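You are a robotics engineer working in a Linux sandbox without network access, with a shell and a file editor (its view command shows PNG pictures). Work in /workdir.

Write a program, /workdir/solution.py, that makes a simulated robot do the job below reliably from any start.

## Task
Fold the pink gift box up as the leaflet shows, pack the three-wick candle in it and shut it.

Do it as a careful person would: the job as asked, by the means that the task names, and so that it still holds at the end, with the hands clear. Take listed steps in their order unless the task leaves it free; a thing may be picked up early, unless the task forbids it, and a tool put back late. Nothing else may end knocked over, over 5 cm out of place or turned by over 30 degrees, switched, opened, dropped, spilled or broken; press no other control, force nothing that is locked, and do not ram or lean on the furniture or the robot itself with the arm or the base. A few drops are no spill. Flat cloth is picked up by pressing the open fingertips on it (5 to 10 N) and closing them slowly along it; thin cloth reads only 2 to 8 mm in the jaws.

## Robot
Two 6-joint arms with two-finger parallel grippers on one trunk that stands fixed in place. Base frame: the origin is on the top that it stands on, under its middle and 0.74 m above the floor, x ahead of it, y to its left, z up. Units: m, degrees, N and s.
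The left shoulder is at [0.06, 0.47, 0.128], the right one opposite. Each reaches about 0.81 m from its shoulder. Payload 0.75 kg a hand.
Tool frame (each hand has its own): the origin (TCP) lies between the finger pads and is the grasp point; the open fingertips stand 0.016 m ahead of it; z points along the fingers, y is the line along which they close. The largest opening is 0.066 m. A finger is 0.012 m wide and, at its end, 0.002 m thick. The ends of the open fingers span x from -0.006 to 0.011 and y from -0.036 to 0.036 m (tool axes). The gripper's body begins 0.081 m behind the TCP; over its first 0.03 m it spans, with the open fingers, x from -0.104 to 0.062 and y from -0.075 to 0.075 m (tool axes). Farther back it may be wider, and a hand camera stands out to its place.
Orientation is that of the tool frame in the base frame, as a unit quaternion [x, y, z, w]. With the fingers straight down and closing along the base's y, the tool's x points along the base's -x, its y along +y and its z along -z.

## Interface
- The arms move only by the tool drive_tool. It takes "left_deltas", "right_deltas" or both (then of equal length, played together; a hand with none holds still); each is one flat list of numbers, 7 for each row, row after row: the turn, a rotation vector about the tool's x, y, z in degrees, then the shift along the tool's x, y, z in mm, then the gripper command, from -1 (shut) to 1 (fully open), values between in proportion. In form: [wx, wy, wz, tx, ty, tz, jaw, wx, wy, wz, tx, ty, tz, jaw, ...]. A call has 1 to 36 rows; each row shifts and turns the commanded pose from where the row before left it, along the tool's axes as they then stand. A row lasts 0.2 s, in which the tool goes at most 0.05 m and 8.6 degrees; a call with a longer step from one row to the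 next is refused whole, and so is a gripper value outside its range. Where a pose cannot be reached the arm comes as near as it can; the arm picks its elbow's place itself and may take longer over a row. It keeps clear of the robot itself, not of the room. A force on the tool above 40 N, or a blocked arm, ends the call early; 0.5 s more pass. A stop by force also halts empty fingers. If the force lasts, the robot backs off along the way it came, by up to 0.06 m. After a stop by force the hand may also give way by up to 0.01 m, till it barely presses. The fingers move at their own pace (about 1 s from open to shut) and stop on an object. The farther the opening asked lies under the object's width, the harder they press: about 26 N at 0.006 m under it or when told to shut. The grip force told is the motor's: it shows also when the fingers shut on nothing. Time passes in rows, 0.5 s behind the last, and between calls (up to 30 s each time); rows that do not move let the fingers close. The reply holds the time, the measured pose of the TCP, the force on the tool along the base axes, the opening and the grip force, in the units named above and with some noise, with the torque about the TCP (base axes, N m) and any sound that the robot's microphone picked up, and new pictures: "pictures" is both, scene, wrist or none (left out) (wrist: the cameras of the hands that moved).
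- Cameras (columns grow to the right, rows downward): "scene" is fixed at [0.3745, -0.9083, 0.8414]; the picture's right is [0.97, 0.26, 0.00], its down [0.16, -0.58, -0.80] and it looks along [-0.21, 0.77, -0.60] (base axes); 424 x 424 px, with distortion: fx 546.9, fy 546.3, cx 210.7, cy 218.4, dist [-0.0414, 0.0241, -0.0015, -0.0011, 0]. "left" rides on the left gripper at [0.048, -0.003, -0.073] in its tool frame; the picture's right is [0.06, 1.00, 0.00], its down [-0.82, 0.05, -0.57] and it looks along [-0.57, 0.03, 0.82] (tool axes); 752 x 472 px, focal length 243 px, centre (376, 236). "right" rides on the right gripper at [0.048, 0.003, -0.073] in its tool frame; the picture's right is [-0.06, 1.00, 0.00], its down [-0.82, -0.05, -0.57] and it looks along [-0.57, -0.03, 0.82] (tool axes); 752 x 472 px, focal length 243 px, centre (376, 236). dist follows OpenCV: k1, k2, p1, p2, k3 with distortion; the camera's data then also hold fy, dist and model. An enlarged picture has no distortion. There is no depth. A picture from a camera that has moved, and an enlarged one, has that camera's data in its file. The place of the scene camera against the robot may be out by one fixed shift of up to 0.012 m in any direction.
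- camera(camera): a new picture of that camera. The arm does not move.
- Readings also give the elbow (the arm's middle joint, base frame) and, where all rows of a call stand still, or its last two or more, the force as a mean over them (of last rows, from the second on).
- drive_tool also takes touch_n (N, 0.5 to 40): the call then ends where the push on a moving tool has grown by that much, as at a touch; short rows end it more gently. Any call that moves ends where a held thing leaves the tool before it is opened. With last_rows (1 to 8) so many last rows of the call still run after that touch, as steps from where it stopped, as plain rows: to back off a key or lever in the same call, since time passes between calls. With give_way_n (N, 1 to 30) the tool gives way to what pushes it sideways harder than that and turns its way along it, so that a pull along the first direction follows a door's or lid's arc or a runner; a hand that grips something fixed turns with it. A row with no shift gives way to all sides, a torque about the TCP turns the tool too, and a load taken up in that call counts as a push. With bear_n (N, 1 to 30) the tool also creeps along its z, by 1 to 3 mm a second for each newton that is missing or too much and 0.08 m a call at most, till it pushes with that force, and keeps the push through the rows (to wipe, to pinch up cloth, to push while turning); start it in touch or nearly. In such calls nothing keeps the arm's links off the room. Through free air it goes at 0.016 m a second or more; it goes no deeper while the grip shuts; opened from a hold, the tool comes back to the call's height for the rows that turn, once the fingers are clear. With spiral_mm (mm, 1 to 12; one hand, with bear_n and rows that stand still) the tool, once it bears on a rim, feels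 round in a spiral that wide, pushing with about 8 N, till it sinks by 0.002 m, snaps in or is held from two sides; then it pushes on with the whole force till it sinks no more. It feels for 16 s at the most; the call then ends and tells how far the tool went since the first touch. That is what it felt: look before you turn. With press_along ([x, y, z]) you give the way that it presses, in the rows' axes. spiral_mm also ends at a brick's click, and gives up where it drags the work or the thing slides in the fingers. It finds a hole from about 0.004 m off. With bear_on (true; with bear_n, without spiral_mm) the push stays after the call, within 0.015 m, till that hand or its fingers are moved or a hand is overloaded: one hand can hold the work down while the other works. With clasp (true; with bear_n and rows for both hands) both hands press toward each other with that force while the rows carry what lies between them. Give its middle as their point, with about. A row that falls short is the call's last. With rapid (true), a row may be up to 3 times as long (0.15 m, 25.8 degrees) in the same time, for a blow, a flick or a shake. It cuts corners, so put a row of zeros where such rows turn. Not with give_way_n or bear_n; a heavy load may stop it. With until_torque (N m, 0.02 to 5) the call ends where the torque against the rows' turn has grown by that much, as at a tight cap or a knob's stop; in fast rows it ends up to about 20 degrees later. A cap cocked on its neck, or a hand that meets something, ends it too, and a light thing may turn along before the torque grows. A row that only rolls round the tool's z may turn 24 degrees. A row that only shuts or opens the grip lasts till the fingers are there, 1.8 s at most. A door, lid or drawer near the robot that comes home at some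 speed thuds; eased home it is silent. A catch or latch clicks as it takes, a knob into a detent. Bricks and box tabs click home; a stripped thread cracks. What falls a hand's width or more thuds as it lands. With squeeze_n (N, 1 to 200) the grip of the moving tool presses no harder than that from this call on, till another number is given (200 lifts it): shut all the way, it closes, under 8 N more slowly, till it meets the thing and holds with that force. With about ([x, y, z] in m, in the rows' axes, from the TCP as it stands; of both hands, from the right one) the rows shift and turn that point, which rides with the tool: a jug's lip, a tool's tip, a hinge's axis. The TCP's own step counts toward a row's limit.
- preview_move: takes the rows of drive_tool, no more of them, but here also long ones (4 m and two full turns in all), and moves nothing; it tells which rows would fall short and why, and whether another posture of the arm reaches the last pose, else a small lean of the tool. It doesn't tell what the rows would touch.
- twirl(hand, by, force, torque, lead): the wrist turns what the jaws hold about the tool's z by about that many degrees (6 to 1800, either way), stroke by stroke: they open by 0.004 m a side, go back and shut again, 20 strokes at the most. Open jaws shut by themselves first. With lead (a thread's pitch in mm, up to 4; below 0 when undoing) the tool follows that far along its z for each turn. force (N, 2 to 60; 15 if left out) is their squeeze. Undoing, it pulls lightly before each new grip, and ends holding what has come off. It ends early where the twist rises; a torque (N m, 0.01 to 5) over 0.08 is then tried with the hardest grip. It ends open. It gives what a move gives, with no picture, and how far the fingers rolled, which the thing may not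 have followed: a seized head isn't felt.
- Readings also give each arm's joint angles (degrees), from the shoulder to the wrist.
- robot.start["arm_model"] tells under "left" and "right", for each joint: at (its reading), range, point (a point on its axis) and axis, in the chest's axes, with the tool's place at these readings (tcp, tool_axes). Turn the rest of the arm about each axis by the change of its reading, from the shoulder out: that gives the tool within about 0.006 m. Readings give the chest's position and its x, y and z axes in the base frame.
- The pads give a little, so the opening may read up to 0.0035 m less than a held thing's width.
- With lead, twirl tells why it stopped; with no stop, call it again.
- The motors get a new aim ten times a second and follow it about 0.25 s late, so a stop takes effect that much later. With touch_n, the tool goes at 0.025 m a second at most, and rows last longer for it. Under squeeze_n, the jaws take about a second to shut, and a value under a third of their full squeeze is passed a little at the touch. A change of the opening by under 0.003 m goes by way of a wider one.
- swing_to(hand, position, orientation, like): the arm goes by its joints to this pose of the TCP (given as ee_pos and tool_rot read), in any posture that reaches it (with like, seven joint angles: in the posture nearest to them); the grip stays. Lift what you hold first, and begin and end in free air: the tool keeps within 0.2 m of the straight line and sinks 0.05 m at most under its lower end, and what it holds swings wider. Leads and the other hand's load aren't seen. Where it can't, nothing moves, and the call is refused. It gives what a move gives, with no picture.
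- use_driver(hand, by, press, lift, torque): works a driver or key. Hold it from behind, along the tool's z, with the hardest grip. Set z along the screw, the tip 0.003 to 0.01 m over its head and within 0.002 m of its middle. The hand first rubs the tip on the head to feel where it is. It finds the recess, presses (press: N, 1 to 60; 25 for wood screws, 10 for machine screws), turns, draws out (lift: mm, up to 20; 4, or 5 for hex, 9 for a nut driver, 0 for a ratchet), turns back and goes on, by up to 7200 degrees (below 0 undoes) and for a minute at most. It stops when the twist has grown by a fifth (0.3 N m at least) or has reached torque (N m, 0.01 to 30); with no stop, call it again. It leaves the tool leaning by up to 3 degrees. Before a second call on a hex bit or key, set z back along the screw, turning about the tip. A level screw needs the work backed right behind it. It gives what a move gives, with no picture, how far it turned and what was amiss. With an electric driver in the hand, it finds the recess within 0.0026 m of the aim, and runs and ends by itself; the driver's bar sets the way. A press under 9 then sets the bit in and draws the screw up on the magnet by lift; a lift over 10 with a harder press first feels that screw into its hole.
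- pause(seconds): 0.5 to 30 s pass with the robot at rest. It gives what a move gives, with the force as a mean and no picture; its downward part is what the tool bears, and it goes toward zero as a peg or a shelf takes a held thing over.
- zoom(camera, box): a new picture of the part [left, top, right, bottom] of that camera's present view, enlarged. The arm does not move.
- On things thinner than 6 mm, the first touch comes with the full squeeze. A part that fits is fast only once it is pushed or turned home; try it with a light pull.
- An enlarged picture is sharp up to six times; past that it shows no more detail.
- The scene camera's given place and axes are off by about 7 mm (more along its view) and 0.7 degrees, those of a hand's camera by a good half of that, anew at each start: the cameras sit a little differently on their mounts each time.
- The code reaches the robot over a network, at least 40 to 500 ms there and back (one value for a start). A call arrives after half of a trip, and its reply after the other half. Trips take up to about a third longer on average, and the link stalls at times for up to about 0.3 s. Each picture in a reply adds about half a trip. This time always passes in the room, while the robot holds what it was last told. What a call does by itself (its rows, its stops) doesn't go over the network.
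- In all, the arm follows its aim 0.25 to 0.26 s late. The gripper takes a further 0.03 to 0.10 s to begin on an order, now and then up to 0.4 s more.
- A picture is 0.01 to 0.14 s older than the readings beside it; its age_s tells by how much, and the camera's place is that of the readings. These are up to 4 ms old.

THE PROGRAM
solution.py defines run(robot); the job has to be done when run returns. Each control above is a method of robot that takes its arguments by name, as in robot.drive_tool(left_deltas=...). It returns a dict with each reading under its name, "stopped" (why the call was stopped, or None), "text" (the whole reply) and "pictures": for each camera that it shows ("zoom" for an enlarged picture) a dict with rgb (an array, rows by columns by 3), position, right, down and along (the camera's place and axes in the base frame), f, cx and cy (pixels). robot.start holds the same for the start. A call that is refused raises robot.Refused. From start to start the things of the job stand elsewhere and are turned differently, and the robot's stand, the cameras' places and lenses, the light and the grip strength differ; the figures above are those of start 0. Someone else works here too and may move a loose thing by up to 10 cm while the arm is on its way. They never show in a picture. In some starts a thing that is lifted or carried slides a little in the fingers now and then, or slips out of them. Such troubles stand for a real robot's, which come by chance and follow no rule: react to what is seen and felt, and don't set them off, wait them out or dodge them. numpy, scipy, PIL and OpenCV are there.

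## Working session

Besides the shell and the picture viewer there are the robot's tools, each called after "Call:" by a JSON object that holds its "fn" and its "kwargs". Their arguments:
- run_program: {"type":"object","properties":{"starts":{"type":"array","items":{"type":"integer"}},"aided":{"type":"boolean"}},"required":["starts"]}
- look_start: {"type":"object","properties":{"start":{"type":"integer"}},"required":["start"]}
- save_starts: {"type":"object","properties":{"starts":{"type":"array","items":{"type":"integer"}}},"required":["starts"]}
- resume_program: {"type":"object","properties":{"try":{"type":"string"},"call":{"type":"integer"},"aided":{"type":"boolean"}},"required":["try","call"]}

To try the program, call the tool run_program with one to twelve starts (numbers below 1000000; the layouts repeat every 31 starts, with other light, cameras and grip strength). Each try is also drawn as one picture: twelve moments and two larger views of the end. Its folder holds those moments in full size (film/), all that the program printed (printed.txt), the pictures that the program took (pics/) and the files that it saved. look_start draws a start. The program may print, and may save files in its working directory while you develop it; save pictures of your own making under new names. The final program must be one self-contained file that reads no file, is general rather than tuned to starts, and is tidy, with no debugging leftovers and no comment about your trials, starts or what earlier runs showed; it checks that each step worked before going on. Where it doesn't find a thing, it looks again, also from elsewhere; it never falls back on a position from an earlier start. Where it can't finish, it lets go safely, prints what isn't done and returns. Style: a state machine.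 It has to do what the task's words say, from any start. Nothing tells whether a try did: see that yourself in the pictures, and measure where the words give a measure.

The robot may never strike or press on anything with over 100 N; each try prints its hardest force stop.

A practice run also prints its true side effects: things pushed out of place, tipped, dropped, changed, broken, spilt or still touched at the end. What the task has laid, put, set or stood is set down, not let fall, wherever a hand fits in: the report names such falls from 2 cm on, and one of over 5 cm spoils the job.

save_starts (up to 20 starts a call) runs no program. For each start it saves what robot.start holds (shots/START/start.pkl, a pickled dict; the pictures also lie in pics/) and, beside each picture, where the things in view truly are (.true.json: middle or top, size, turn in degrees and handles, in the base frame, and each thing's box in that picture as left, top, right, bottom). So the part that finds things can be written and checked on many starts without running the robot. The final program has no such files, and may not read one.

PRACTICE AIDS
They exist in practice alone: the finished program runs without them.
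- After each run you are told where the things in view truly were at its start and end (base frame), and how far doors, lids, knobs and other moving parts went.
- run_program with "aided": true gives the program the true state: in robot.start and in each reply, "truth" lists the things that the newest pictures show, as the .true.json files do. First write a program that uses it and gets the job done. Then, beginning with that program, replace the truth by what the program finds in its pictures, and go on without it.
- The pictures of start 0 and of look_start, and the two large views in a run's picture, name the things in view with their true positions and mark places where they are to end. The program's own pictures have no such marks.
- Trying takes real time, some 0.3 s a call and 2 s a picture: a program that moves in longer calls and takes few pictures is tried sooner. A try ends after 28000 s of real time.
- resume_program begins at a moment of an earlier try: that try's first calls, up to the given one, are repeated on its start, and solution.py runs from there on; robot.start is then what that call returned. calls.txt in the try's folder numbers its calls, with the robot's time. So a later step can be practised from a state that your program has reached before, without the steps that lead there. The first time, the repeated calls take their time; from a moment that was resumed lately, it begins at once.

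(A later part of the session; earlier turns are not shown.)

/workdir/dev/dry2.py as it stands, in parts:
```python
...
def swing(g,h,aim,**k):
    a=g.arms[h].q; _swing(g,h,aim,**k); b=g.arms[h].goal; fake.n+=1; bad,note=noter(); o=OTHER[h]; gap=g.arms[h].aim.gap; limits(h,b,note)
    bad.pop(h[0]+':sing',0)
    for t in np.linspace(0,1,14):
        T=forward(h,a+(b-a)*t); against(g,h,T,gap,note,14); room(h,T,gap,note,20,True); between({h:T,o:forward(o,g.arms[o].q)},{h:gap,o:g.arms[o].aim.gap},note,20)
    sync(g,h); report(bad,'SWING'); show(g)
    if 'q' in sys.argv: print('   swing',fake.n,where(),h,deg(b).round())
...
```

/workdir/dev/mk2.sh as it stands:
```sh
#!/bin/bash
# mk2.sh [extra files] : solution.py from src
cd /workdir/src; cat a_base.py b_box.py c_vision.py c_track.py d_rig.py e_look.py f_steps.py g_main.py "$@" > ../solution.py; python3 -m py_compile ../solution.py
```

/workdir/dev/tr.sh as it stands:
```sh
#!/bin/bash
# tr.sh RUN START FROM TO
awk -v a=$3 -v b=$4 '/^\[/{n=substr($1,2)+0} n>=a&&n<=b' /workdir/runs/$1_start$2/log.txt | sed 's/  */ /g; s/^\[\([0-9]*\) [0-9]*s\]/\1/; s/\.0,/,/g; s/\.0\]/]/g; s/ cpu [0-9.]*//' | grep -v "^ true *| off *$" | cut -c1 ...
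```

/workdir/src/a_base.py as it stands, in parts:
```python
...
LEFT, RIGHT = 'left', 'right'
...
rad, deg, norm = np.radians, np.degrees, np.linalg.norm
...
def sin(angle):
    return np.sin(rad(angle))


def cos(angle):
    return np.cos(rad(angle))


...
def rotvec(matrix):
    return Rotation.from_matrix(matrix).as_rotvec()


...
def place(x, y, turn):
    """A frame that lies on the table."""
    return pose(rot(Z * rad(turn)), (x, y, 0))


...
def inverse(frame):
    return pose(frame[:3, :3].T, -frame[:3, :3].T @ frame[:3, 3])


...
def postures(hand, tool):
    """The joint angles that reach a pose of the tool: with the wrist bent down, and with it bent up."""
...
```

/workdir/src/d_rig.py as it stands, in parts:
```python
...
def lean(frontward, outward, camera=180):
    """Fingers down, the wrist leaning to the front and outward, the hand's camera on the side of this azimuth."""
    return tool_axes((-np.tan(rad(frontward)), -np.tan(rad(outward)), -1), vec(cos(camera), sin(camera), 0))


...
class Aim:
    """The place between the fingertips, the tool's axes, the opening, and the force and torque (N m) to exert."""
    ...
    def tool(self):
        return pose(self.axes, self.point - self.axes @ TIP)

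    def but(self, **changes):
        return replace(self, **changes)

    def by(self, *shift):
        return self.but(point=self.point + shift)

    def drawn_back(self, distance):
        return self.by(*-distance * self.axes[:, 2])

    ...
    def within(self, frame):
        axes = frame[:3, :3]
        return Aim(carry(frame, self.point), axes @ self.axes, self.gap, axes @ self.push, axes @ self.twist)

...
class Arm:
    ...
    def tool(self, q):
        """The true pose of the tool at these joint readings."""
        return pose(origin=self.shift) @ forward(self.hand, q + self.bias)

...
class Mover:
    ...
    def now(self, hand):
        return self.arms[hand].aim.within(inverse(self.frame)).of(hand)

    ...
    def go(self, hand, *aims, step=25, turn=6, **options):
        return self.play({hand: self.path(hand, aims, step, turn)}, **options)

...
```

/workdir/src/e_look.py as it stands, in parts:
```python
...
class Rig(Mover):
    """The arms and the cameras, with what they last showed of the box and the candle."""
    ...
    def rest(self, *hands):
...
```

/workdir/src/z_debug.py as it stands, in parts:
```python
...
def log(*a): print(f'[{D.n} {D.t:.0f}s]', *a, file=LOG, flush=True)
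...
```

```bash
cd /workdir; for s in 0 7 8 11 13 29; do echo "# $s"; grep -E "candle got|calib|== (park|pack)|STOP" runs/065_start$s/log.txt | sed 's/  */ /g; s/\[[1 0]*\]//; s/ l \[.*//; s/\.0,/,/g; s/\.0\]/]/g' | grep -v "STOP go" | cut -c1-110 | head -19; done; dev/tr.sh 065 8 293 312
```

```text
# 0
[17 36s] calib 11  [171.7, -31.1, 14.1] true [174, -29, 14]
[20 46s] candle got [160, 274.3, -50.8] 35 true ([165, 278, -52], 0.017, 0)
[33 70s] == park_candle
[36 79s] candle got [161.1, 273.8, -51.5] 27 true ([165, 278, -52], 0.017, 0)
[46 96s] candle got [30, 249.6, -60.2] 35 true ([33, 253, -60], 0.017, 0)
[62 127s] calib 22  [171.7, -12.1, 8.5] true [174, -10, 8]
[288 666s] == pack_candle
[291 670s] candle got [29.7, 250.2, -60.3] 34 true ([33, 253, -60], 0.017, 0)
[294 677s] candle got [28, 249.8, -59.6] 27 true ([33, 253, -60], 0.017, 0)
[295 679s] STOP glide stopped in row 4 (left hand): the force on the tool passed its limit at 47 N (the readin
[300 686s] == pack_candle
[303 690s] candle got [-6.7, 193.2, -59.4] 33 true ([-4, 196, -59], 0.017, 0)
[306 696s] candle got [-8.9, 192.5, -59] 27 true ([-4, 196, -59], 0.017, 0)
[317 722s] candle got [212.9, 0.4, -0.1] 31 true ([218, 5, -1], 0.02, 0)
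[383 882s] STOP work stopped in row 8 (left hand): the force on the tool passed its limit at 62 N (the reading
[384 883s] STOP play stopped in row 3 (left hand): the force on the tool passed its limit at 40 N (the reading
# 7
[17 42s] calib 11  [162.2, -67.9, 22] true [163, -70, 22]
[21 53s] candle got [33.8, 225.8, -72.9] 30 true ([39, 225, 108], 0.017, 0)
[34 82s] == park_candle
[37 92s] candle got False False true ([68, 280, 107], 0.017, 0)
[41 97s] candle got [64.4, 281.5, -72.8] 29 true ([68, 280, 107], 0.017, 0)
[44 104s] candle got [65.6, 279.7, -72.7] 26 true ([68, 280, 107], 0.017, 0)
[54 124s] candle got [27.4, 249.2, -59.5] 28 true ([32, 249, 120], 0.017, 0)
[70 160s] calib 21  [171.4, -12, 8.1] true [171, -14, 8]
# 8
[17 34s] calib 9  [150.5, 124.8, -30.7] true [149, 124, -31]
[21 43s] candle got [173.9, 329.7, 67.9] 34 true ([173, 327, 68], 0.019, 2)
[21 43s] == park_candle
[24 53s] candle got [177.6, 327.1, 67.9] 31 true ([173, 327, 68], 0.019, 2)
[34 71s] candle got [230.7, 426.6, 1.8] 33 true ([227, 427, 2], 0.017, 0)
[63 124s] calib 19  [168.1, -5.9, 3.5] true [165, -6, 4]
[288 623s] == pack_candle
[291 627s] candle got [231.9, 426.2, 1.7] 34 true ([227, 427, 2], 0.017, 0)
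[294 632s] candle got [231.6, 423.4, 1.7] 27 true ([227, 427, 2], 0.017, 0)
[304 655s] == pack_candle
[307 659s] candle got [225.8, 425.6, 1.8] 34 true ([221, 427, 2], 0.017, 0)
[310 665s] candle got [225.4, 423.3, 1.9] 27 true ([221, 427, 2], 0.017, 0)
[316 675s] candle got [225.6, 425.6, 2] 33 true ([221, 427, 2], 0.017, 0)
[319 681s] candle got [225.4, 423.5, 1.8] 27 true ([221, 427, 2], 0.017, 0)
[325 691s] candle got [225.6, 425.6, 2] 33 true ([221, 427, 2], 0.017, 0)
[328 697s] candle got [225.4, 423.5, 1.7] 27 true ([221, 427, 2], 0.017, 0)
[334 706s] candle got [225.8, 426, 2.1] 34 true ([221, 427, 2], 0.017, 0)
[337 712s] candle got [225.6, 423.5, 1.7] 27 true ([221, 427, 2], 0.017, 0)
[343 723s] candle got [225.8, 425.5, 2.1] 34 true ([221, 427, 2], 0.017, 0)
# 11
[17 32s] calib 11  [198.8, -63, 30.7] true [198, -65, 31]
[20 40s] candle got [245.2, 304.8, -49.9] 33 true ([241, 304, -50], 0.017, 0)
[33 63s] == park_candle
[36 71s] candle got [243.7, 306, -50.2] 27 true ([241, 304, -50], 0.017, 0)
[46 93s] candle got [29.6, 251.4, -60.1] 31 true ([30, 250, 120], 0.017, 0)
[62 120s] calib 22  [178.1, -14.1, 11.3] true [176, -16, 11]
[286 591s] == pack_candle
[289 594s] candle got [29.6, 251.4, -59.9] 31 true ([30, 250, 120], 0.017, 0)
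[292 599s] candle got [30.2, 248.7, -59.9] 27 true ([30, 250, 120], 0.017, 0)
[303 622s] candle got [212.8, -6.3, 0.3] 32 true ([212, -5, -180], 0.02, 0)
[419 870s] STOP work stopped in row 9 (left hand): the force on the tool passed its limit at 55 N (the reading
[420 871s] STOP play stopped in row 3 (left hand): the force on the tool passed its limit at 41 N (the reading
# 13
[17 37s] calib 9  [149.8, -141.6, -34.4] true [149, -143, -35]
[21 47s] candle got [76.4, 266.3, 57.7] 32 true ([79, 267, 57], 0.017, 0)
[34 73s] == park_candle
[37 83s] candle got [80.6, 265.2, 56.9] 25 true ([79, 267, 57], 0.017, 0)
[47 104s] candle got [30.9, 249.6, -60.1] 31 true ([35, 250, -61], 0.017, 0)
[63 135s] calib 19  [173.8, -16.7, 6.1] true [173, -18, 6]
# 29
[17 36s] calib 11  [215.5, -14.1, 0.1] true [222, -14, -1]
[21 46s] candle got [96.7, 264.7, -61] 31 true ([108, 269, -62], 0.017, 0)
[34 70s] == park_candle
[37 78s] candle got [96.1, 264.8, -60.8] 27 true ([108, 269, -62], 0.017, 0)
[47 94s] candle got [29.7, 250.5, -59.5] 32 true ([41, 254, -61], 0.017, 0)
[63 125s] calib 22  [175.4, -9.4, 7.3] true [182, -9, 7]
293 . take_candle:1289 | l g66 e[0,0,1] F[0,1,6]
294 . take_candle:1290 | l g66 e[-1,0,1] F[0,1,5]
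294 candle got [231.6, 423.4, 1.7] 27 true ([227, 427, 2], 0.017, 0)
295 . take_candle:1298 | l g66 e[0,0,16] F[0,1,5]
296 . take_candle:1299 | l g51 e[0,0,15] F[0,1,7]
297 STOP go stopped in row 2 (left hand): the held thing left the tool; the commanded pose is now the measured one
297 . take_candle:1301 | l g3 e[3,-1,17] F[0,2,6]
298 . pack_candle:1360 | l g0 e[0,0,1] F[1,1,-6]
299 . pack_candle:1363 | l g0 e[0,1,-5] F[-8,15,-4]
299 PRINT pack_candle - the candle has slipped out of the fingers
299 == recover
300 . back_away:1514 | l g20 e[-1,2,-7] F[0,-3,4]
301 . back_away:1515 | l g20 e[2,1,-3] F[7,-10,2]
303 . recover:1524 | l g66 e[0,0,-4] F[6,-6,1] | r g66 e[0,0,-2] F[1,0,2]
304 track 3 prior [217.9, -8.1, -0.1] got [218, -8.3, -0.1] true [216, -7, 0] 
304 == pack_candle
306 . find_candle:1266 | l g66 e[-1,1,-2] F[-5,3,-4]
307 candle got [225.8, 425.6, 1.8] 34 true ([221, 427, 2], 0.017, 0)
309 . take_candle:1289 | l g66 e[0,0,-1] F[0,-1,6]
310 . take_candle:1290 | l g66 e[0,0,-1] F[-1,-2,6]
310 candle got [225.4, 423.3, 1.9] 27 true ([221, 427, 2], 0.017, 0)
311 . take_candle:1298 | l g66 e[0,0,33] F[0,2,6]
312 . take_candle:1299 | l g0 e[-1,1,31] F[-1,2,4]
```

```bash
cd /workdir; dev/tr.sh 065 11 306 409 | grep -v "track\|true\|g66\|back_away\|hold:" | cut -c1-150
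```

```text
306 == fold_wing right
315 . overfold_wing:1400 | r g16 e[0,0,2] F[0,-9,2]
316 . overfold_wing:1401 bac=87 Rwin=158 lid=-3 box[209, -8, 0] | l g2 e[-4,1,-5] F[-4,5,6] | r g17 e[1,2,-1] F[1,-3,4]
317 . leave_wing:1407 Rwin=80 lid=-1 | r g44 e[1,0,-1] F[3,11,-4]
318 . leave_wing:1409 | r g44 e[1,1,-1] F[-7,-4,-1]
321 == shut_lid right
322 . let_go:1093 | l g30 e[-2,1,-6] F[8,-13,2]
332 . overfold_wing:1400 | l g16 e[1,0,1] F[-1,10,-1]
333 . overfold_wing:1401 bac=92 lid=14 Lwin=19 box[210, -10, 0] | l g19 e[-2,1,-1] F[-1,2,6] | r g2 e[2,3,-2] F[4,1,15]
334 . shut_lid:1429 lid=5 | l g0 e[0,0,0] F[-1,11,1]
335 . let_go:1093 | r g31 e[1,0,-7] F[8,12,0]
336 PRINT shut_lid right - the lid and its wing are not between the fingers
336 == recover
341 == fold_wing right
350 . overfold_wing:1400 | r g16 e[-1,-1,1] F[0,-9,0]
351 . overfold_wing:1401 Rwin=112 lid=10 box[213, 6, -16] | l g4 e[1,4,-3] F[2,2,15] | r g18 e[-5,3,-3] F[-4,-13,6]
352 . leave_wing:1407 Rwin=80 | r g43 e[0,0,-2] F[3,11,-5]
353 . leave_wing:1409 lid=5 | r g43 e[-1,-1,-2] F[-8,-5,-2]
358 PRINT fold_wing right - the box is not where it should be
358 == recover
363 == fold_wing right
372 . overfold_wing:1400 | r g40 e[47,67,30] F[2,0,6]
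373 . overfold_wing:1401 box[204, 5, -16] | l g2 e[-7,-5,-4] F[-2,-6,10] | r g17 e[44,64,33] F[2,-2,2]
374 . leave_wing:1407 | r g44 e[44,70,28] F[5,10,-2]
375 . leave_wing:1409 | r g44 e[43,73,28] F[-5,-1,-5]
378 == shut_lid right
379 . let_go:1093 | l g30 e[0,0,-6] F[-1,0,-7]
389 . overfold_wing:1400 | l g16 e[-2,-1,2] F[-6,9,0]
390 . overfold_wing:1401 lid=1 Lwin=151 box[201, 6, -16] | l g20 e[1,1,-1] F[5,0,5] | r g2 e[-2,0,-4] F[0,2,10]
391 . shut_lid:1429 Lwin=172 | l g6 e[2,2,-2] F[11,-3,0]
392 . let_go:1093 box[197, 4, -17] | r g29 e[-1,-1,-5] F[6,12,-1]
394 . shut_lid:1434 lid=11 | l g6 e[-1,0,-1] F[-9,8,1]
396 . shut_lid:1438 | r g16 e[-2,0,0] F[-3,-12,-3]
397 . shut_lid:1439 Rwin=82 lid=29 tuc=5 box[195, 10, -13] | r g36 e[-6,-3,10] F[-4,3,14]
398 . leave_wing:1407 tuc=1 Lwin=103 box[201, 8, -7] | l g44 e[-1,1,-2] F[7,-9,-3]
399 . leave_wing:1409 | l g44 e[-1,-1,0] F[-10,3,-2]
400 . shut_lid:1442 Rwin=89 lid=88 Lwin=102 box[204, 8, -6] | r g36 e[0,-3,4] F[-6,-6,6]
401 . shut_lid:1445 lid=74 tuc=-1 box[215, 4, -8] | r g54 e[0,0,-7] F[-1,0,-7]
402 . press_lid:1454 lid=51 | r g0 e[1,-2,0] F[-3,-13,-4]
403 . press_lid:1455 lid=88 | r g0 e[-2,3,3] F[-1,0,21]
404 . press_lid:1456 lid=85 | r g0 e[0,0,-6] F[1,0,-6]
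405 . press_lid:1456 lid=52 | r g0 e[1,-1,-1] F[4,11,-1]
409 == shut_lid right
```

```bash
cd /workdir; cat > src/x_prev.py <<'EOF'


def run(robot):
    rig = Rig(robot); rig.rest(RIGHT, LEFT); arm = rig.arms[LEFT]
    rig.swing(LEFT, Aim((200, 300, 150), lean(0, 0, 90), 66)); rig.go(LEFT, rig.now(LEFT).but(gap=66))
    for az in (-90, -55, -15):
        for rel in (-90, -45, 0, 45, 90):
            out = []
            for reach in (140, 155, 170, 185, 200):
                for tilt in (0, 20):
                    F = place(60 + reach * cos(az), 470 + reach * sin(az), az + 90 + rel)
                    best = min((Aim((0, 0, 15), lean(0, s * tilt, 90), 66).within(F) for s in (1, -1)), key=lambda a: -norm(a.drawn_back(200).point[:2] - (60, 470)))
                    a, b = best.by(0, 0, 120).tool(), best.tool(); rows = []
                    for p, q in ((arm.command, a), (a, b)):
                        s = inverse(p) @ q; rows += [*deg(rotvec(s[:3, :3])), *s[:3, 3], 1]
                    t = robot.preview_move(left_deltas=[float(x) for x in rows])['text']
                    log(az, rel, reach, tilt, deg(postures(LEFT, b)[0]).round(), t.replace('\n', ' ')[:400])
EOF
dev/mk2.sh z_debug.py x_prev.py
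```

```text
(no output)
```

Call:
{"fn": "run_program", "kwargs": {"starts": [8], "aided": true}}

```text
start 8: the program ran to its end; ended at 36 s after 154 calls; force stops 0; side effects: none; picture: runs/066_start8/film.png
truly, at the start (base frame, m): pink gift box middle [0.149, 0.124, 0.002], turned 59.0 degrees; three-wick candle middle [0.173, 0.327, 0.019], turned 158.0 degrees; pink gift box inside top [0.145, 0.126, 0.003], turned 59.0 degrees; pink gift box right inner wall middle [0.238, 0.274, 0.002], turned to 0.0 degrees (shut 90.0, open 0.0); pink gift box right wall top middle [0.223, 0.249, 0.002], turned to -0.0 degrees (shut 90.0, open 0.0); pink gift box right outer wall middle [0.208, 0.223, 0.002], turned to -0.0 degrees (shut 90.0, open 0.0); pink gift box right front ear middle [0.272, 0.177, 0.002], turned to -0.0 degrees (shut 90.0, open 0.0); pink gift box right back ear middle [0.136, 0.258, 0.002], turned to 0.0 degrees (shut 90.0, open 0.0); pink gift box right lid wing middle [0.06, 0.289, 0.002], turned to 0.0 degrees (shut 90.0, open 0.0)
truly, at the end (base frame, m): pink gift box middle [0.149, 0.124, 0.002], turned 59.0 degrees; three-wick candle middle [0.173, 0.327, 0.019], turned 158.0 degrees; pink gift box inside top [0.145, 0.126, 0.003], turned 59.0 degrees; pink gift box right inner wall middle [0.238, 0.274, 0.002], turned to 0.0 degrees (shut 90.0, open 0.0); pink gift box right wall top middle [0.223, 0.249, 0.002], turned to -0.0 degrees (shut 90.0, open 0.0); pink gift box right outer wall middle [0.208, 0.223, 0.002], turned to -0.0 degrees (shut 90.0, open 0.0); pink gift box right back ear middle [0.136, 0.258, 0.002], turned to 0.0 degrees (shut 90.0, open 0.0); pink gift box right front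 ear middle [0.272, 0.177, 0.002], turned to -0.0 degrees (shut 90.0, open 0.0); pink gift box right lid wing middle [0.06, 0.289, 0.002], turned to 0.0 degrees (shut 90.0, open 0.0); pink gift box back wall middle [0.079, 0.166, 0.002], turned to 0.0 degrees (shut 90.0, open 0.0); pink gift box left front ear middle [0.161, -0.009, 0.002], turned to -0.0 degrees (shut 90.0, open 0.0); pink gift box lid middle [0.012, 0.206, 0.002], turned to -0.0 degrees (shut 90.0, open 0.0); pink gift box front wall middle [0.217, 0.083, 0.002], turned to -0.0 degrees (shut 90.0, open 0.0); pink gift box left inner wall middle [0.059, -0.025, 0.002], turned to -0.0 degrees (shut 90.0, open 0.0); pink gift box tuck flap middle [-0.053, 0.245, 0.002], turned to -0.0 degrees (shut 90.0, open 0.0); pink gift box left wall top middle [0.074, 0.0, 0.002], turned to -0.0 degrees (shut 90.0, open 0.0)
truly, parts that move: pink gift box right inner wall turns from 90 (shut) to 0 (open) degrees: 0 at the start, 0 to 0 on the way, 0 at the end; pink gift box right wall top turns from 90 (shut) to 0 (open) degrees: -0 at the start, -0 to -0 on the way, -0 at the end; pink gift box right outer wall turns from 90 (shut) to 0 (open) degrees: -0 at the start, -0 to -0 on the way, -0 at the end; pink gift box right front ear turns from 90 (shut) to 0 (open) degrees: -0 at the start, -0 to -0 on the way, -0 at the end; pink gift box right back ear turns from 90 (shut) to 0 (open) degrees: 0 at the start, 0 to 0 on the way, 0 at the end; pink gift box right lid wing turns from 90 (shut) to 0 (open) degrees: 0 at the start, 0 to 0 on the way, 0 at the end; pink gift box left front ear turns from 90 (shut) to 0 (open) degrees: -0 at the start, -0 to -0 on the way, -0 at the end; pink gift box left inner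 wall turns from 90 (shut) to 0 (open) degrees: -0 at the start, -0 to -0 on the way, -0 at the end
```

```bash
cd /workdir && ls -la . src dev && wc -l src/*
```

```text
.:
total 132
drwxr-xr-x  9 agent agent  4096 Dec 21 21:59 .
drwxr-xr-x 22 root  root   4096 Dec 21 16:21 ..
drwxr-xr-x  2 agent agent  4096 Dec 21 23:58 __pycache__
drwxr-xr-x  2 agent agent  4096 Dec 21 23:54 dev
-rw-r--r--  1 agent agent  1231 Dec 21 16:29 geo.py
drwxr-xr-x  2 agent agent  4096 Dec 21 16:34 pics
drwxr-xr-x 74 agent agent  4096 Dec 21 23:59 runs
drwxr-xr-x 42 agent agent  4096 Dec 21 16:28 shots
-rw-r--r--  1 agent agent 80888 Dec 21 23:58 solution.py
drwxr-xr-x  2 agent agent  4096 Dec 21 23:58 src
drwxr-xr-x  3 agent agent  4096 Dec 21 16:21 start0

dev:
total 264
drwxr-xr-x 2 agent agent  4096 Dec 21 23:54 .
drwxr-xr-x 9 agent agent  4096 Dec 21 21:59 ..
-rw-r--r-- 1 agent agent   556 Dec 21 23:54 an.py
-rw-r--r-- 1 agent agent   432 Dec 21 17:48 c29.py
-rw-r--r-- 1 agent agent  8860 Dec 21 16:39 cal.pkl
-rw-r--r-- 1 agent agent  1066 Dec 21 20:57 clr.py
-rw-r--r-- 1 agent agent  7229 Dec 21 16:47 core.py
-rwxr-xr-x 1 agent agent   127 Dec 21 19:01 dr.sh
-rw-r--r-- 1 agent agent  7929 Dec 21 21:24 dry.py
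-rw-r--r-- 1 agent agent 10039 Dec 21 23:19 dry2.py
-rw-r--r-- 1 agent agent  1160 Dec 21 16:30 e1.py
-rw-r--r-- 1 agent agent  1499 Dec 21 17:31 e10.py
-rw-r--r-- 1 agent agent  1530 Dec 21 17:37 e11.py
-rw-r--r-- 1 agent agent  1091 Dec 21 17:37 e12.py
-rw-r--r-- 1 agent agent   324 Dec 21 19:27 e13.py
-rw-r--r-- 1 agent agent   580 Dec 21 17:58 e14.py
-rw-r--r-- 1 agent agent   855 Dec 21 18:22 e15.py
-rw-r--r-- 1 agent agent  1731 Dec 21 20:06 e16.py
-rw-r--r-- 1 agent agent   315 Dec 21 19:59 e17.py
-rw-r--r-- 1 agent agent  1353 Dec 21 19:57 e18.py
-rw-r--r-- 1 agent agent  3459 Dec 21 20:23 e19.py
-rw-r--r-- 1 agent agent   818 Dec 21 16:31 e2.py
-rw-r--r-- 1 agent agent  1518 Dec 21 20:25 e20.py
-rw-r--r-- 1 agent agent  3177 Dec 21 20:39 e21.py
-rw-r--r-- 1 agent agent  1896 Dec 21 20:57 e22.py
-rw-r--r-- 1 agent agent  4396 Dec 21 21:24 e23.py
-rw-r--r-- 1 agent agent  4330 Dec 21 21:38 e24.py
-rw-r--r-- 1 agent agent  1482 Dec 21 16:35 e3.py
-rw-r--r-- 1 agent agent   924 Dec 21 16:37 e4.py
-rw-r--r-- 1 agent agent  1595 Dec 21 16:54 e5.py
-rw-r--r-- 1 agent agent  1003 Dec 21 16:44 e6.py
-rw-r--r-- 1 agent agent   671 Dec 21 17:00 e7.py
-rw-r--r-- 1 agent agent  1552 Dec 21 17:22 e8.py
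-rw-r--r-- 1 agent agent  1275 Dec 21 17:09 e9.py
-rw-r--r-- 1 agent agent   210 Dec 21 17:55 fo.py
-rw-r--r-- 1 agent agent  1698 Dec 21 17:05 geo.py
-rwxr-xr-x 1 agent agent   122 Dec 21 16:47 lg.sh
-rw-r--r-- 1 agent agent  4702 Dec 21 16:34 lib0.py
-rwxr-xr-x 1 agent agent    93 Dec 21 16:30 mk.sh
-rwxr-xr-x 1 agent agent   221 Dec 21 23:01 mk2.sh
-rw-r--r-- 1 agent agent   680 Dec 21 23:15 mkd.py
-rw-r--r-- 1 agent agent   688 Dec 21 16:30 mont.py
-rw-r--r-- 1 agent agent 11566 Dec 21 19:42 mot.py
-rw-r--r-- 1 agent agent  3863 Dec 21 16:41 qc.py
-rw-r--r-- 1 agent agent  1603 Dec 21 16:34 rect.py
-rw-r--r-- 1 agent agent   543 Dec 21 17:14 rs.py
-rw-r--r-- 1 agent agent   943 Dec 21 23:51 sm.py
-rw-r--r-- 1 agent agent  1731 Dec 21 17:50 srch.py
-rw-r--r-- 1 agent agent  9060 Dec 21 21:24 st.py
-rw-r--r-- 1 agent agent  3882 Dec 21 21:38 state.py
-rw-r--r-- 1 agent agent  1176 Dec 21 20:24 t.py
-rwxr-xr-x 1 agent agent   269 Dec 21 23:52 tr.sh
-rw-r--r-- 1 agent agent  3784 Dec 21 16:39 v0.py

src:
total 112
drwxr-xr-x 2 agent agent  4096 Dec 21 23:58 .
drwxr-xr-x 9 agent agent  4096 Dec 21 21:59 ..
-rw-r--r-- 1 agent agent  4279 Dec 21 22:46 a_base.py
-rw-r--r-- 1 agent agent  5217 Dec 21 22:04 b_box.py
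-rw-r--r-- 1 agent agent   340 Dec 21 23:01 c_track.py
-rw-r--r-- 1 agent agent 13520 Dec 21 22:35 c_vision.py
-rw-r--r-- 1 agent agent 12454 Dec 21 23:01 d_rig.py
-rw-r--r-- 1 agent agent  7670 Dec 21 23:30 e_look.py
-rw-r--r-- 1 agent agent 26292 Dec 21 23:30 f_steps.py
-rw-r--r-- 1 agent agent  3067 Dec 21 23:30 g_main.py
-rw-r--r-- 1 agent agent  1053 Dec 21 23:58 x_prev.py
-rw-r--r-- 1 agent agent  6996 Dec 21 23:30 z_debug.py
  131 src/a_base.py
  122 src/b_box.py
    7 src/c_track.py
  240 src/c_vision.py
  262 src/d_rig.py
  147 src/e_look.py
  550 src/f_steps.py
   83 src/g_main.py
   17 src/x_prev.py
  105 src/z_debug.py
 1664 total
```

```bash
cd /workdir && cat runs/066_start8/log.txt | cut -c1-220 | head -80
```

```text
[0 0s] start [149.0, 124.0, -31.0] candle [173.0, 327.0, 68.0] scene [ 445. -526.  923.]
[4 6s]      . run:1652   | l g66 e[0,0,-2] F[4,-3,-4]
[4 6s] -90 -90 140 0 [-92. -29. 158.   0.  51.  88.] left hand would fall short: row 2 (row 2: the arm would meet the robot's body; short by 0.076 m and 0.0 degrees; no clear posture reaches the last pose from here)
[4 6s] -90 -90 140 20 [-64. -22. 157. -21.  57. 130.] left hand would fall short: row 2 (row 2: the arm would meet the robot's body; short by 0.077 m and 0.0 degrees; no clear posture reaches the last pose from here)
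[4 6s] -90 -90 155 0 [-92. -25. 156.   0.  50.  88.] left hand would fall short: row 2 (row 2: the arm would meet the robot's body; short by 0.051 m and 0.0 degrees; no clear posture reaches the last pose from here; it d
[4 6s] -90 -90 155 20 [-66. -19. 154. -22.  56. 128.] left hand would fall short: row 2 (row 2: the arm would meet the robot's body; short by 0.046 m and 0.0 degrees; no clear posture reaches the last pose from here; it 
[4 6s] -90 -90 170 0 [-92. -22. 153.   0.  49.  88.] left hand would fall short: row 2 (row 2: the arm would meet the robot's body; short by 0.012 m and 0.0 degrees; no clear posture reaches the last pose from here; it d
[4 6s] -90 -90 170 20 [-68. -16. 152. -23.  55. 127.] every row is in reach
[4 6s] -90 -90 185 0 [-91. -18. 150.   0.  48.  89.] every row is in reach
[4 6s] -90 -90 185 20 [-69. -14. 149. -23.  54. 126.] every row is in reach
[4 6s] -90 -90 200 0 [-91. -15. 148.   0.  48.  89.] every row is in reach
[4 6s] -90 -90 200 20 [-71. -11. 147. -24.  54. 125.] every row is in reach
[4 6s] -90 -45 140 0 [-91. -28. 157.   0.  51.  44.] left hand would fall short: row 2 (row 2: the arm would meet the robot's body; short by 0.07 m and 0.0 degrees; no clear posture reaches the last pose from here)
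[4 6s] -90 -45 140 20 [-106.  -12.  148.   11.   62.   22.] left hand would fall short: row 2 (row 2: the arm would meet the robot's body; short by 0.062 m and 0.0 degrees; no clear posture reaches the last pose from her
[4 6s] -90 -45 155 0 [-91. -25. 155.   0.  49.  44.] left hand would fall short: row 2 (row 2: the arm would meet the robot's body; short by 0.037 m and 0.0 degrees; no clear posture reaches the last pose from here; it d
[4 6s] -90 -45 155 20 [-105.   -9.  146.   11.   62.   23.] every row is in reach
[4 6s] -90 -45 170 0 [-91. -21. 152.   0.  49.  44.] every row is in reach
[4 6s] -90 -45 170 20 [-104.   -7.  143.   12.   62.   24.] every row is in reach
[4 6s] -90 -45 185 0 [-91. -18. 150.   0.  48.  44.] every row is in reach
[4 6s] -90 -45 185 20 [-103.   -4.  140.   12.   62.   25.] every row is in reach
[4 6s] -90 -45 200 0 [-91. -15. 147.   0.  48.  44.] every row is in reach
[4 6s] -90 -45 200 20 [-102.   -2.  137.   12.   62.   25.] every row is in reach
[4 6s] -90 0 140 0 [-90. -28. 157.   0.  51.   0.] every row is in reach
[4 6s] -90 0 140 20 [-90.  -9. 146.   0.  64.   0.] every row is in reach
[4 6s] -90 0 155 0 [-90. -24. 155.   0.  49.   0.] every row is in reach
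[4 6s] -90 0 155 20 [-90.  -7. 143.   0.  64.   0.] every row is in reach
[4 6s] -90 0 170 0 [-90. -21. 152.   0.  48.   0.] every row is in reach
[4 6s] -90 0 170 20 [-90.  -4. 140.   0.  64.   0.] every row is in reach
[4 6s] -90 0 185 0 [-90. -18. 150.   0.  48.   0.] every row is in reach
[4 6s] -90 0 185 20 [-90.  -2. 137.   0.  65.   0.] every row is in reach
[4 6s] -90 0 200 0 [-90. -14. 147.   0.  48.   0.] every row is in reach
[4 6s] -90 0 200 20 [-90.   1. 134.   0.  65.   0.] every row is in reach
[4 6s] -90 45 140 0 [-89. -28. 157.   0.  51. -44.] left hand would fall short: row 2 (row 2: the arm would meet the robot's body; short by 0.035 m and 0.0 degrees; no clear posture reaches the last pose from here; it do
[4 6s] -90 45 140 20 [-74. -12. 148. -11.  62. -22.] every row is in reach
[4 6s] -90 45 155 0 [-89. -25. 155.   0.  49. -44.] left hand would fall short: row 2 (row 2: the arm would meet the robot's body; short by 0.009 m and 0.0 degrees; another posture of the arm reaches the last pose)
[4 6s] -90 45 155 20 [-75.  -9. 146. -11.  62. -23.] every row is in reach
[4 6s] -90 45 170 0 [-89. -21. 152.   0.  49. -44.] every row is in reach
[4 6s] -90 45 170 20 [-76.  -7. 143. -12.  62. -24.] every row is in reach
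[4 6s] -90 45 185 0 [-89. -18. 150.   0.  48. -44.] every row is in reach
[4 6s] -90 45 185 20 [-77.  -4. 140. -12.  62. -25.] every row is in reach
[4 6s] -90 45 200 0 [-89. -15. 147.   0.  48. -44.] every row is in reach
[4 6s] -90 45 200 20 [-78.  -2. 137. -12.  62. -25.] every row is in reach
[4 6s] -90 90 140 0 [-88. -29. 158.   0.  51. -88.] left hand would fall short: row 2 (row 2: the arm would meet the robot's body; short by 0.076 m and 0.0 degrees; no clear posture reaches the last pose from here)
[4 6s] -90 90 140 20 [-116.  -22.  157.   21.   57. -130.] left hand would fall short: row 2 (row 2: the arm would meet the robot's body; short by 0.077 m and 0.0 degrees; no clear posture reaches the last pose from here
[4 6s] -90 90 155 0 [-88. -25. 156.   0.  50. -88.] left hand would fall short: row 2 (row 2: the arm would meet the robot's body; short by 0.051 m and 0.0 degrees; no clear posture reaches the last pose from here; it do
[4 6s] -90 90 155 20 [-114.  -19.  154.   22.   56. -128.] left hand would fall short: row 2 (row 2: the arm would meet the robot's body; short by 0.056 m and 0.0 degrees; no clear posture reaches the last pose from here
[4 6s] -90 90 170 0 [-88. -22. 153.   0.  49. -88.] left hand would fall short: row 2 (row 2: the arm would meet the robot's body; short by 0.012 m and 0.0 degrees; no clear posture reaches the last pose from here; it do
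[4 6s] -90 90 170 20 [-112.  -16.  152.   23.   55. -127.] left hand would fall short: row 2 (row 2: the arm would meet the robot's body; short by 0.009 m and 0.0 degrees; no clear posture reaches the last pose from here
[4 6s] -90 90 185 0 [-89. -18. 150.   0.  48. -89.] every row is in reach
[4 6s] -90 90 185 20 [-111.  -14.  149.   23.   54. -126.] every row is in reach
[4 6s] -90 90 200 0 [-89. -15. 148.   0.  48. -89.] every row is in reach
[4 6s] -90 90 200 20 [-109.  -11.  147.   24.   54. -125.] every row is in reach
[4 6s] -55 -90 140 0 [-57. -29. 158.   0.  51.  88.] left hand would fall short: row 2 (row 2: the arm would meet the robot's body; short by 0.072 m and 0.0 degrees; no clear posture reaches the last pose from here)
[4 6s] -55 -90 140 20 [-84. -21. 156.  21.  57.  47.] left hand would fall short: row 2 (row 2: the arm would meet the robot's body; short by 0.074 m and 0.0 degrees; no clear posture reaches the last pose from here)
[4 6s] -55 -90 155 0 [-57. -25. 156.   0.  50.  88.] left hand would fall short: row 2 (row 2: the arm would meet the robot's body; short by 0.056 m and 0.0 degrees; no clear posture reaches the last pose from here; it d
[4 6s] -55 -90 155 20 [-31. -19. 154. -22.  56. 128.] left hand would fall short: row 2 (row 2: the arm would meet the robot's body; short by 0.059 m and 0.0 degrees; no clear posture reaches the last pose from here; it 
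[4 6s] -55 -90 170 0 [-57. -22. 153.   0.  49.  88.] left hand would fall short: row 2 (row 2: the arm would meet the robot's body; short by 0.024 m and 0.0 degrees; no clear posture reaches the last pose from here; it d
[4 6s] -55 -90 170 20 [-33. -16. 152. -23.  55. 127.] left hand would fall short: row 2 (row 2: the arm would meet the robot's body; short by 0.027 m and 0.0 degrees; no clear posture reaches the last pose from here; it 
[4 6s] -55 -90 185 0 [-56. -18. 150.   0.  48.  89.] every row is in reach
[4 6s] -55 -90 185 20 [-34. -14. 149. -23.  54. 126.] every row is in reach
[4 6s] -55 -90 200 0 [-56. -15. 148.   0.  48.  89.] every row is in reach
[4 6s] -55 -90 200 20 [-36. -11. 147. -24.  54. 125.] every row is in reach
[4 6s] -55 -45 140 0 [-56. -28. 157.   0.  51.  44.] left hand would fall short: row 2 (row 2: the arm would meet the robot's body; short by 0.043 m and 0.0 degrees; no clear posture reaches the last pose from here; it d
[4 6s] -55 -45 140 20 [-71. -12. 148.  11.  62.  22.] every row is in reach
[4 6s] -55 -45 155 0 [-56. -25. 155.   0.  49.  44.] left hand would fall short: row 2 (row 2: the arm would meet the robot's body; short by 0.011 m and 0.0 degrees; no clear posture reaches the last pose from here; it d
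[4 6s] -55 -45 155 20 [-70.  -9. 146.  11.  62.  23.] every row is in reach
[4 6s] -55 -45 170 0 [-56. -21. 152.   0.  49.  44.] every row is in reach
[4 6s] -55 -45 170 20 [-69.  -7. 143.  12.  62.  24.] every row is in reach
[4 6s] -55 -45 185 0 [-56. -18. 150.   0.  48.  44.] every row is in reach
[4 6s] -55 -45 185 20 [-68.  -4. 140.  12.  62.  25.] every row is in reach
[4 6s] -55 -45 200 0 [-56. -15. 147.   0.  48.  44.] every row is in reach
[4 6s] -55 -45 200 20 [-67.  -2. 137.  12.  62.  25.] every row is in reach
[4 6s] -55 0 140 0 [-55. -28. 157.   0.  51.  -0.] every row is in reach
[4 6s] -55 0 140 20 [-55.  -9. 146.  -0.  64.  -0.] every row is in reach
[4 6s] -55 0 155 0 [-55. -24. 155.   0.  49.  -0.] every row is in reach
[4 6s] -55 0 155 20 [-55.  -7. 143.   0.  64.   0.] every row is in reach
[4 6s] -55 0 170 0 [-55. -21. 152.   0.  48.   0.] every row is in reach
[4 6s] -55 0 170 20 [-55.  -4. 140.   0.  64.   0.] every row is in reach
[4 6s] -55 0 185 0 [-55. -18. 150.   0.  48.   0.] every row is in reach
[4 6s] -55 0 185 20 [-55.  -2. 137.   0.  65.   0.] every row is in reach
```

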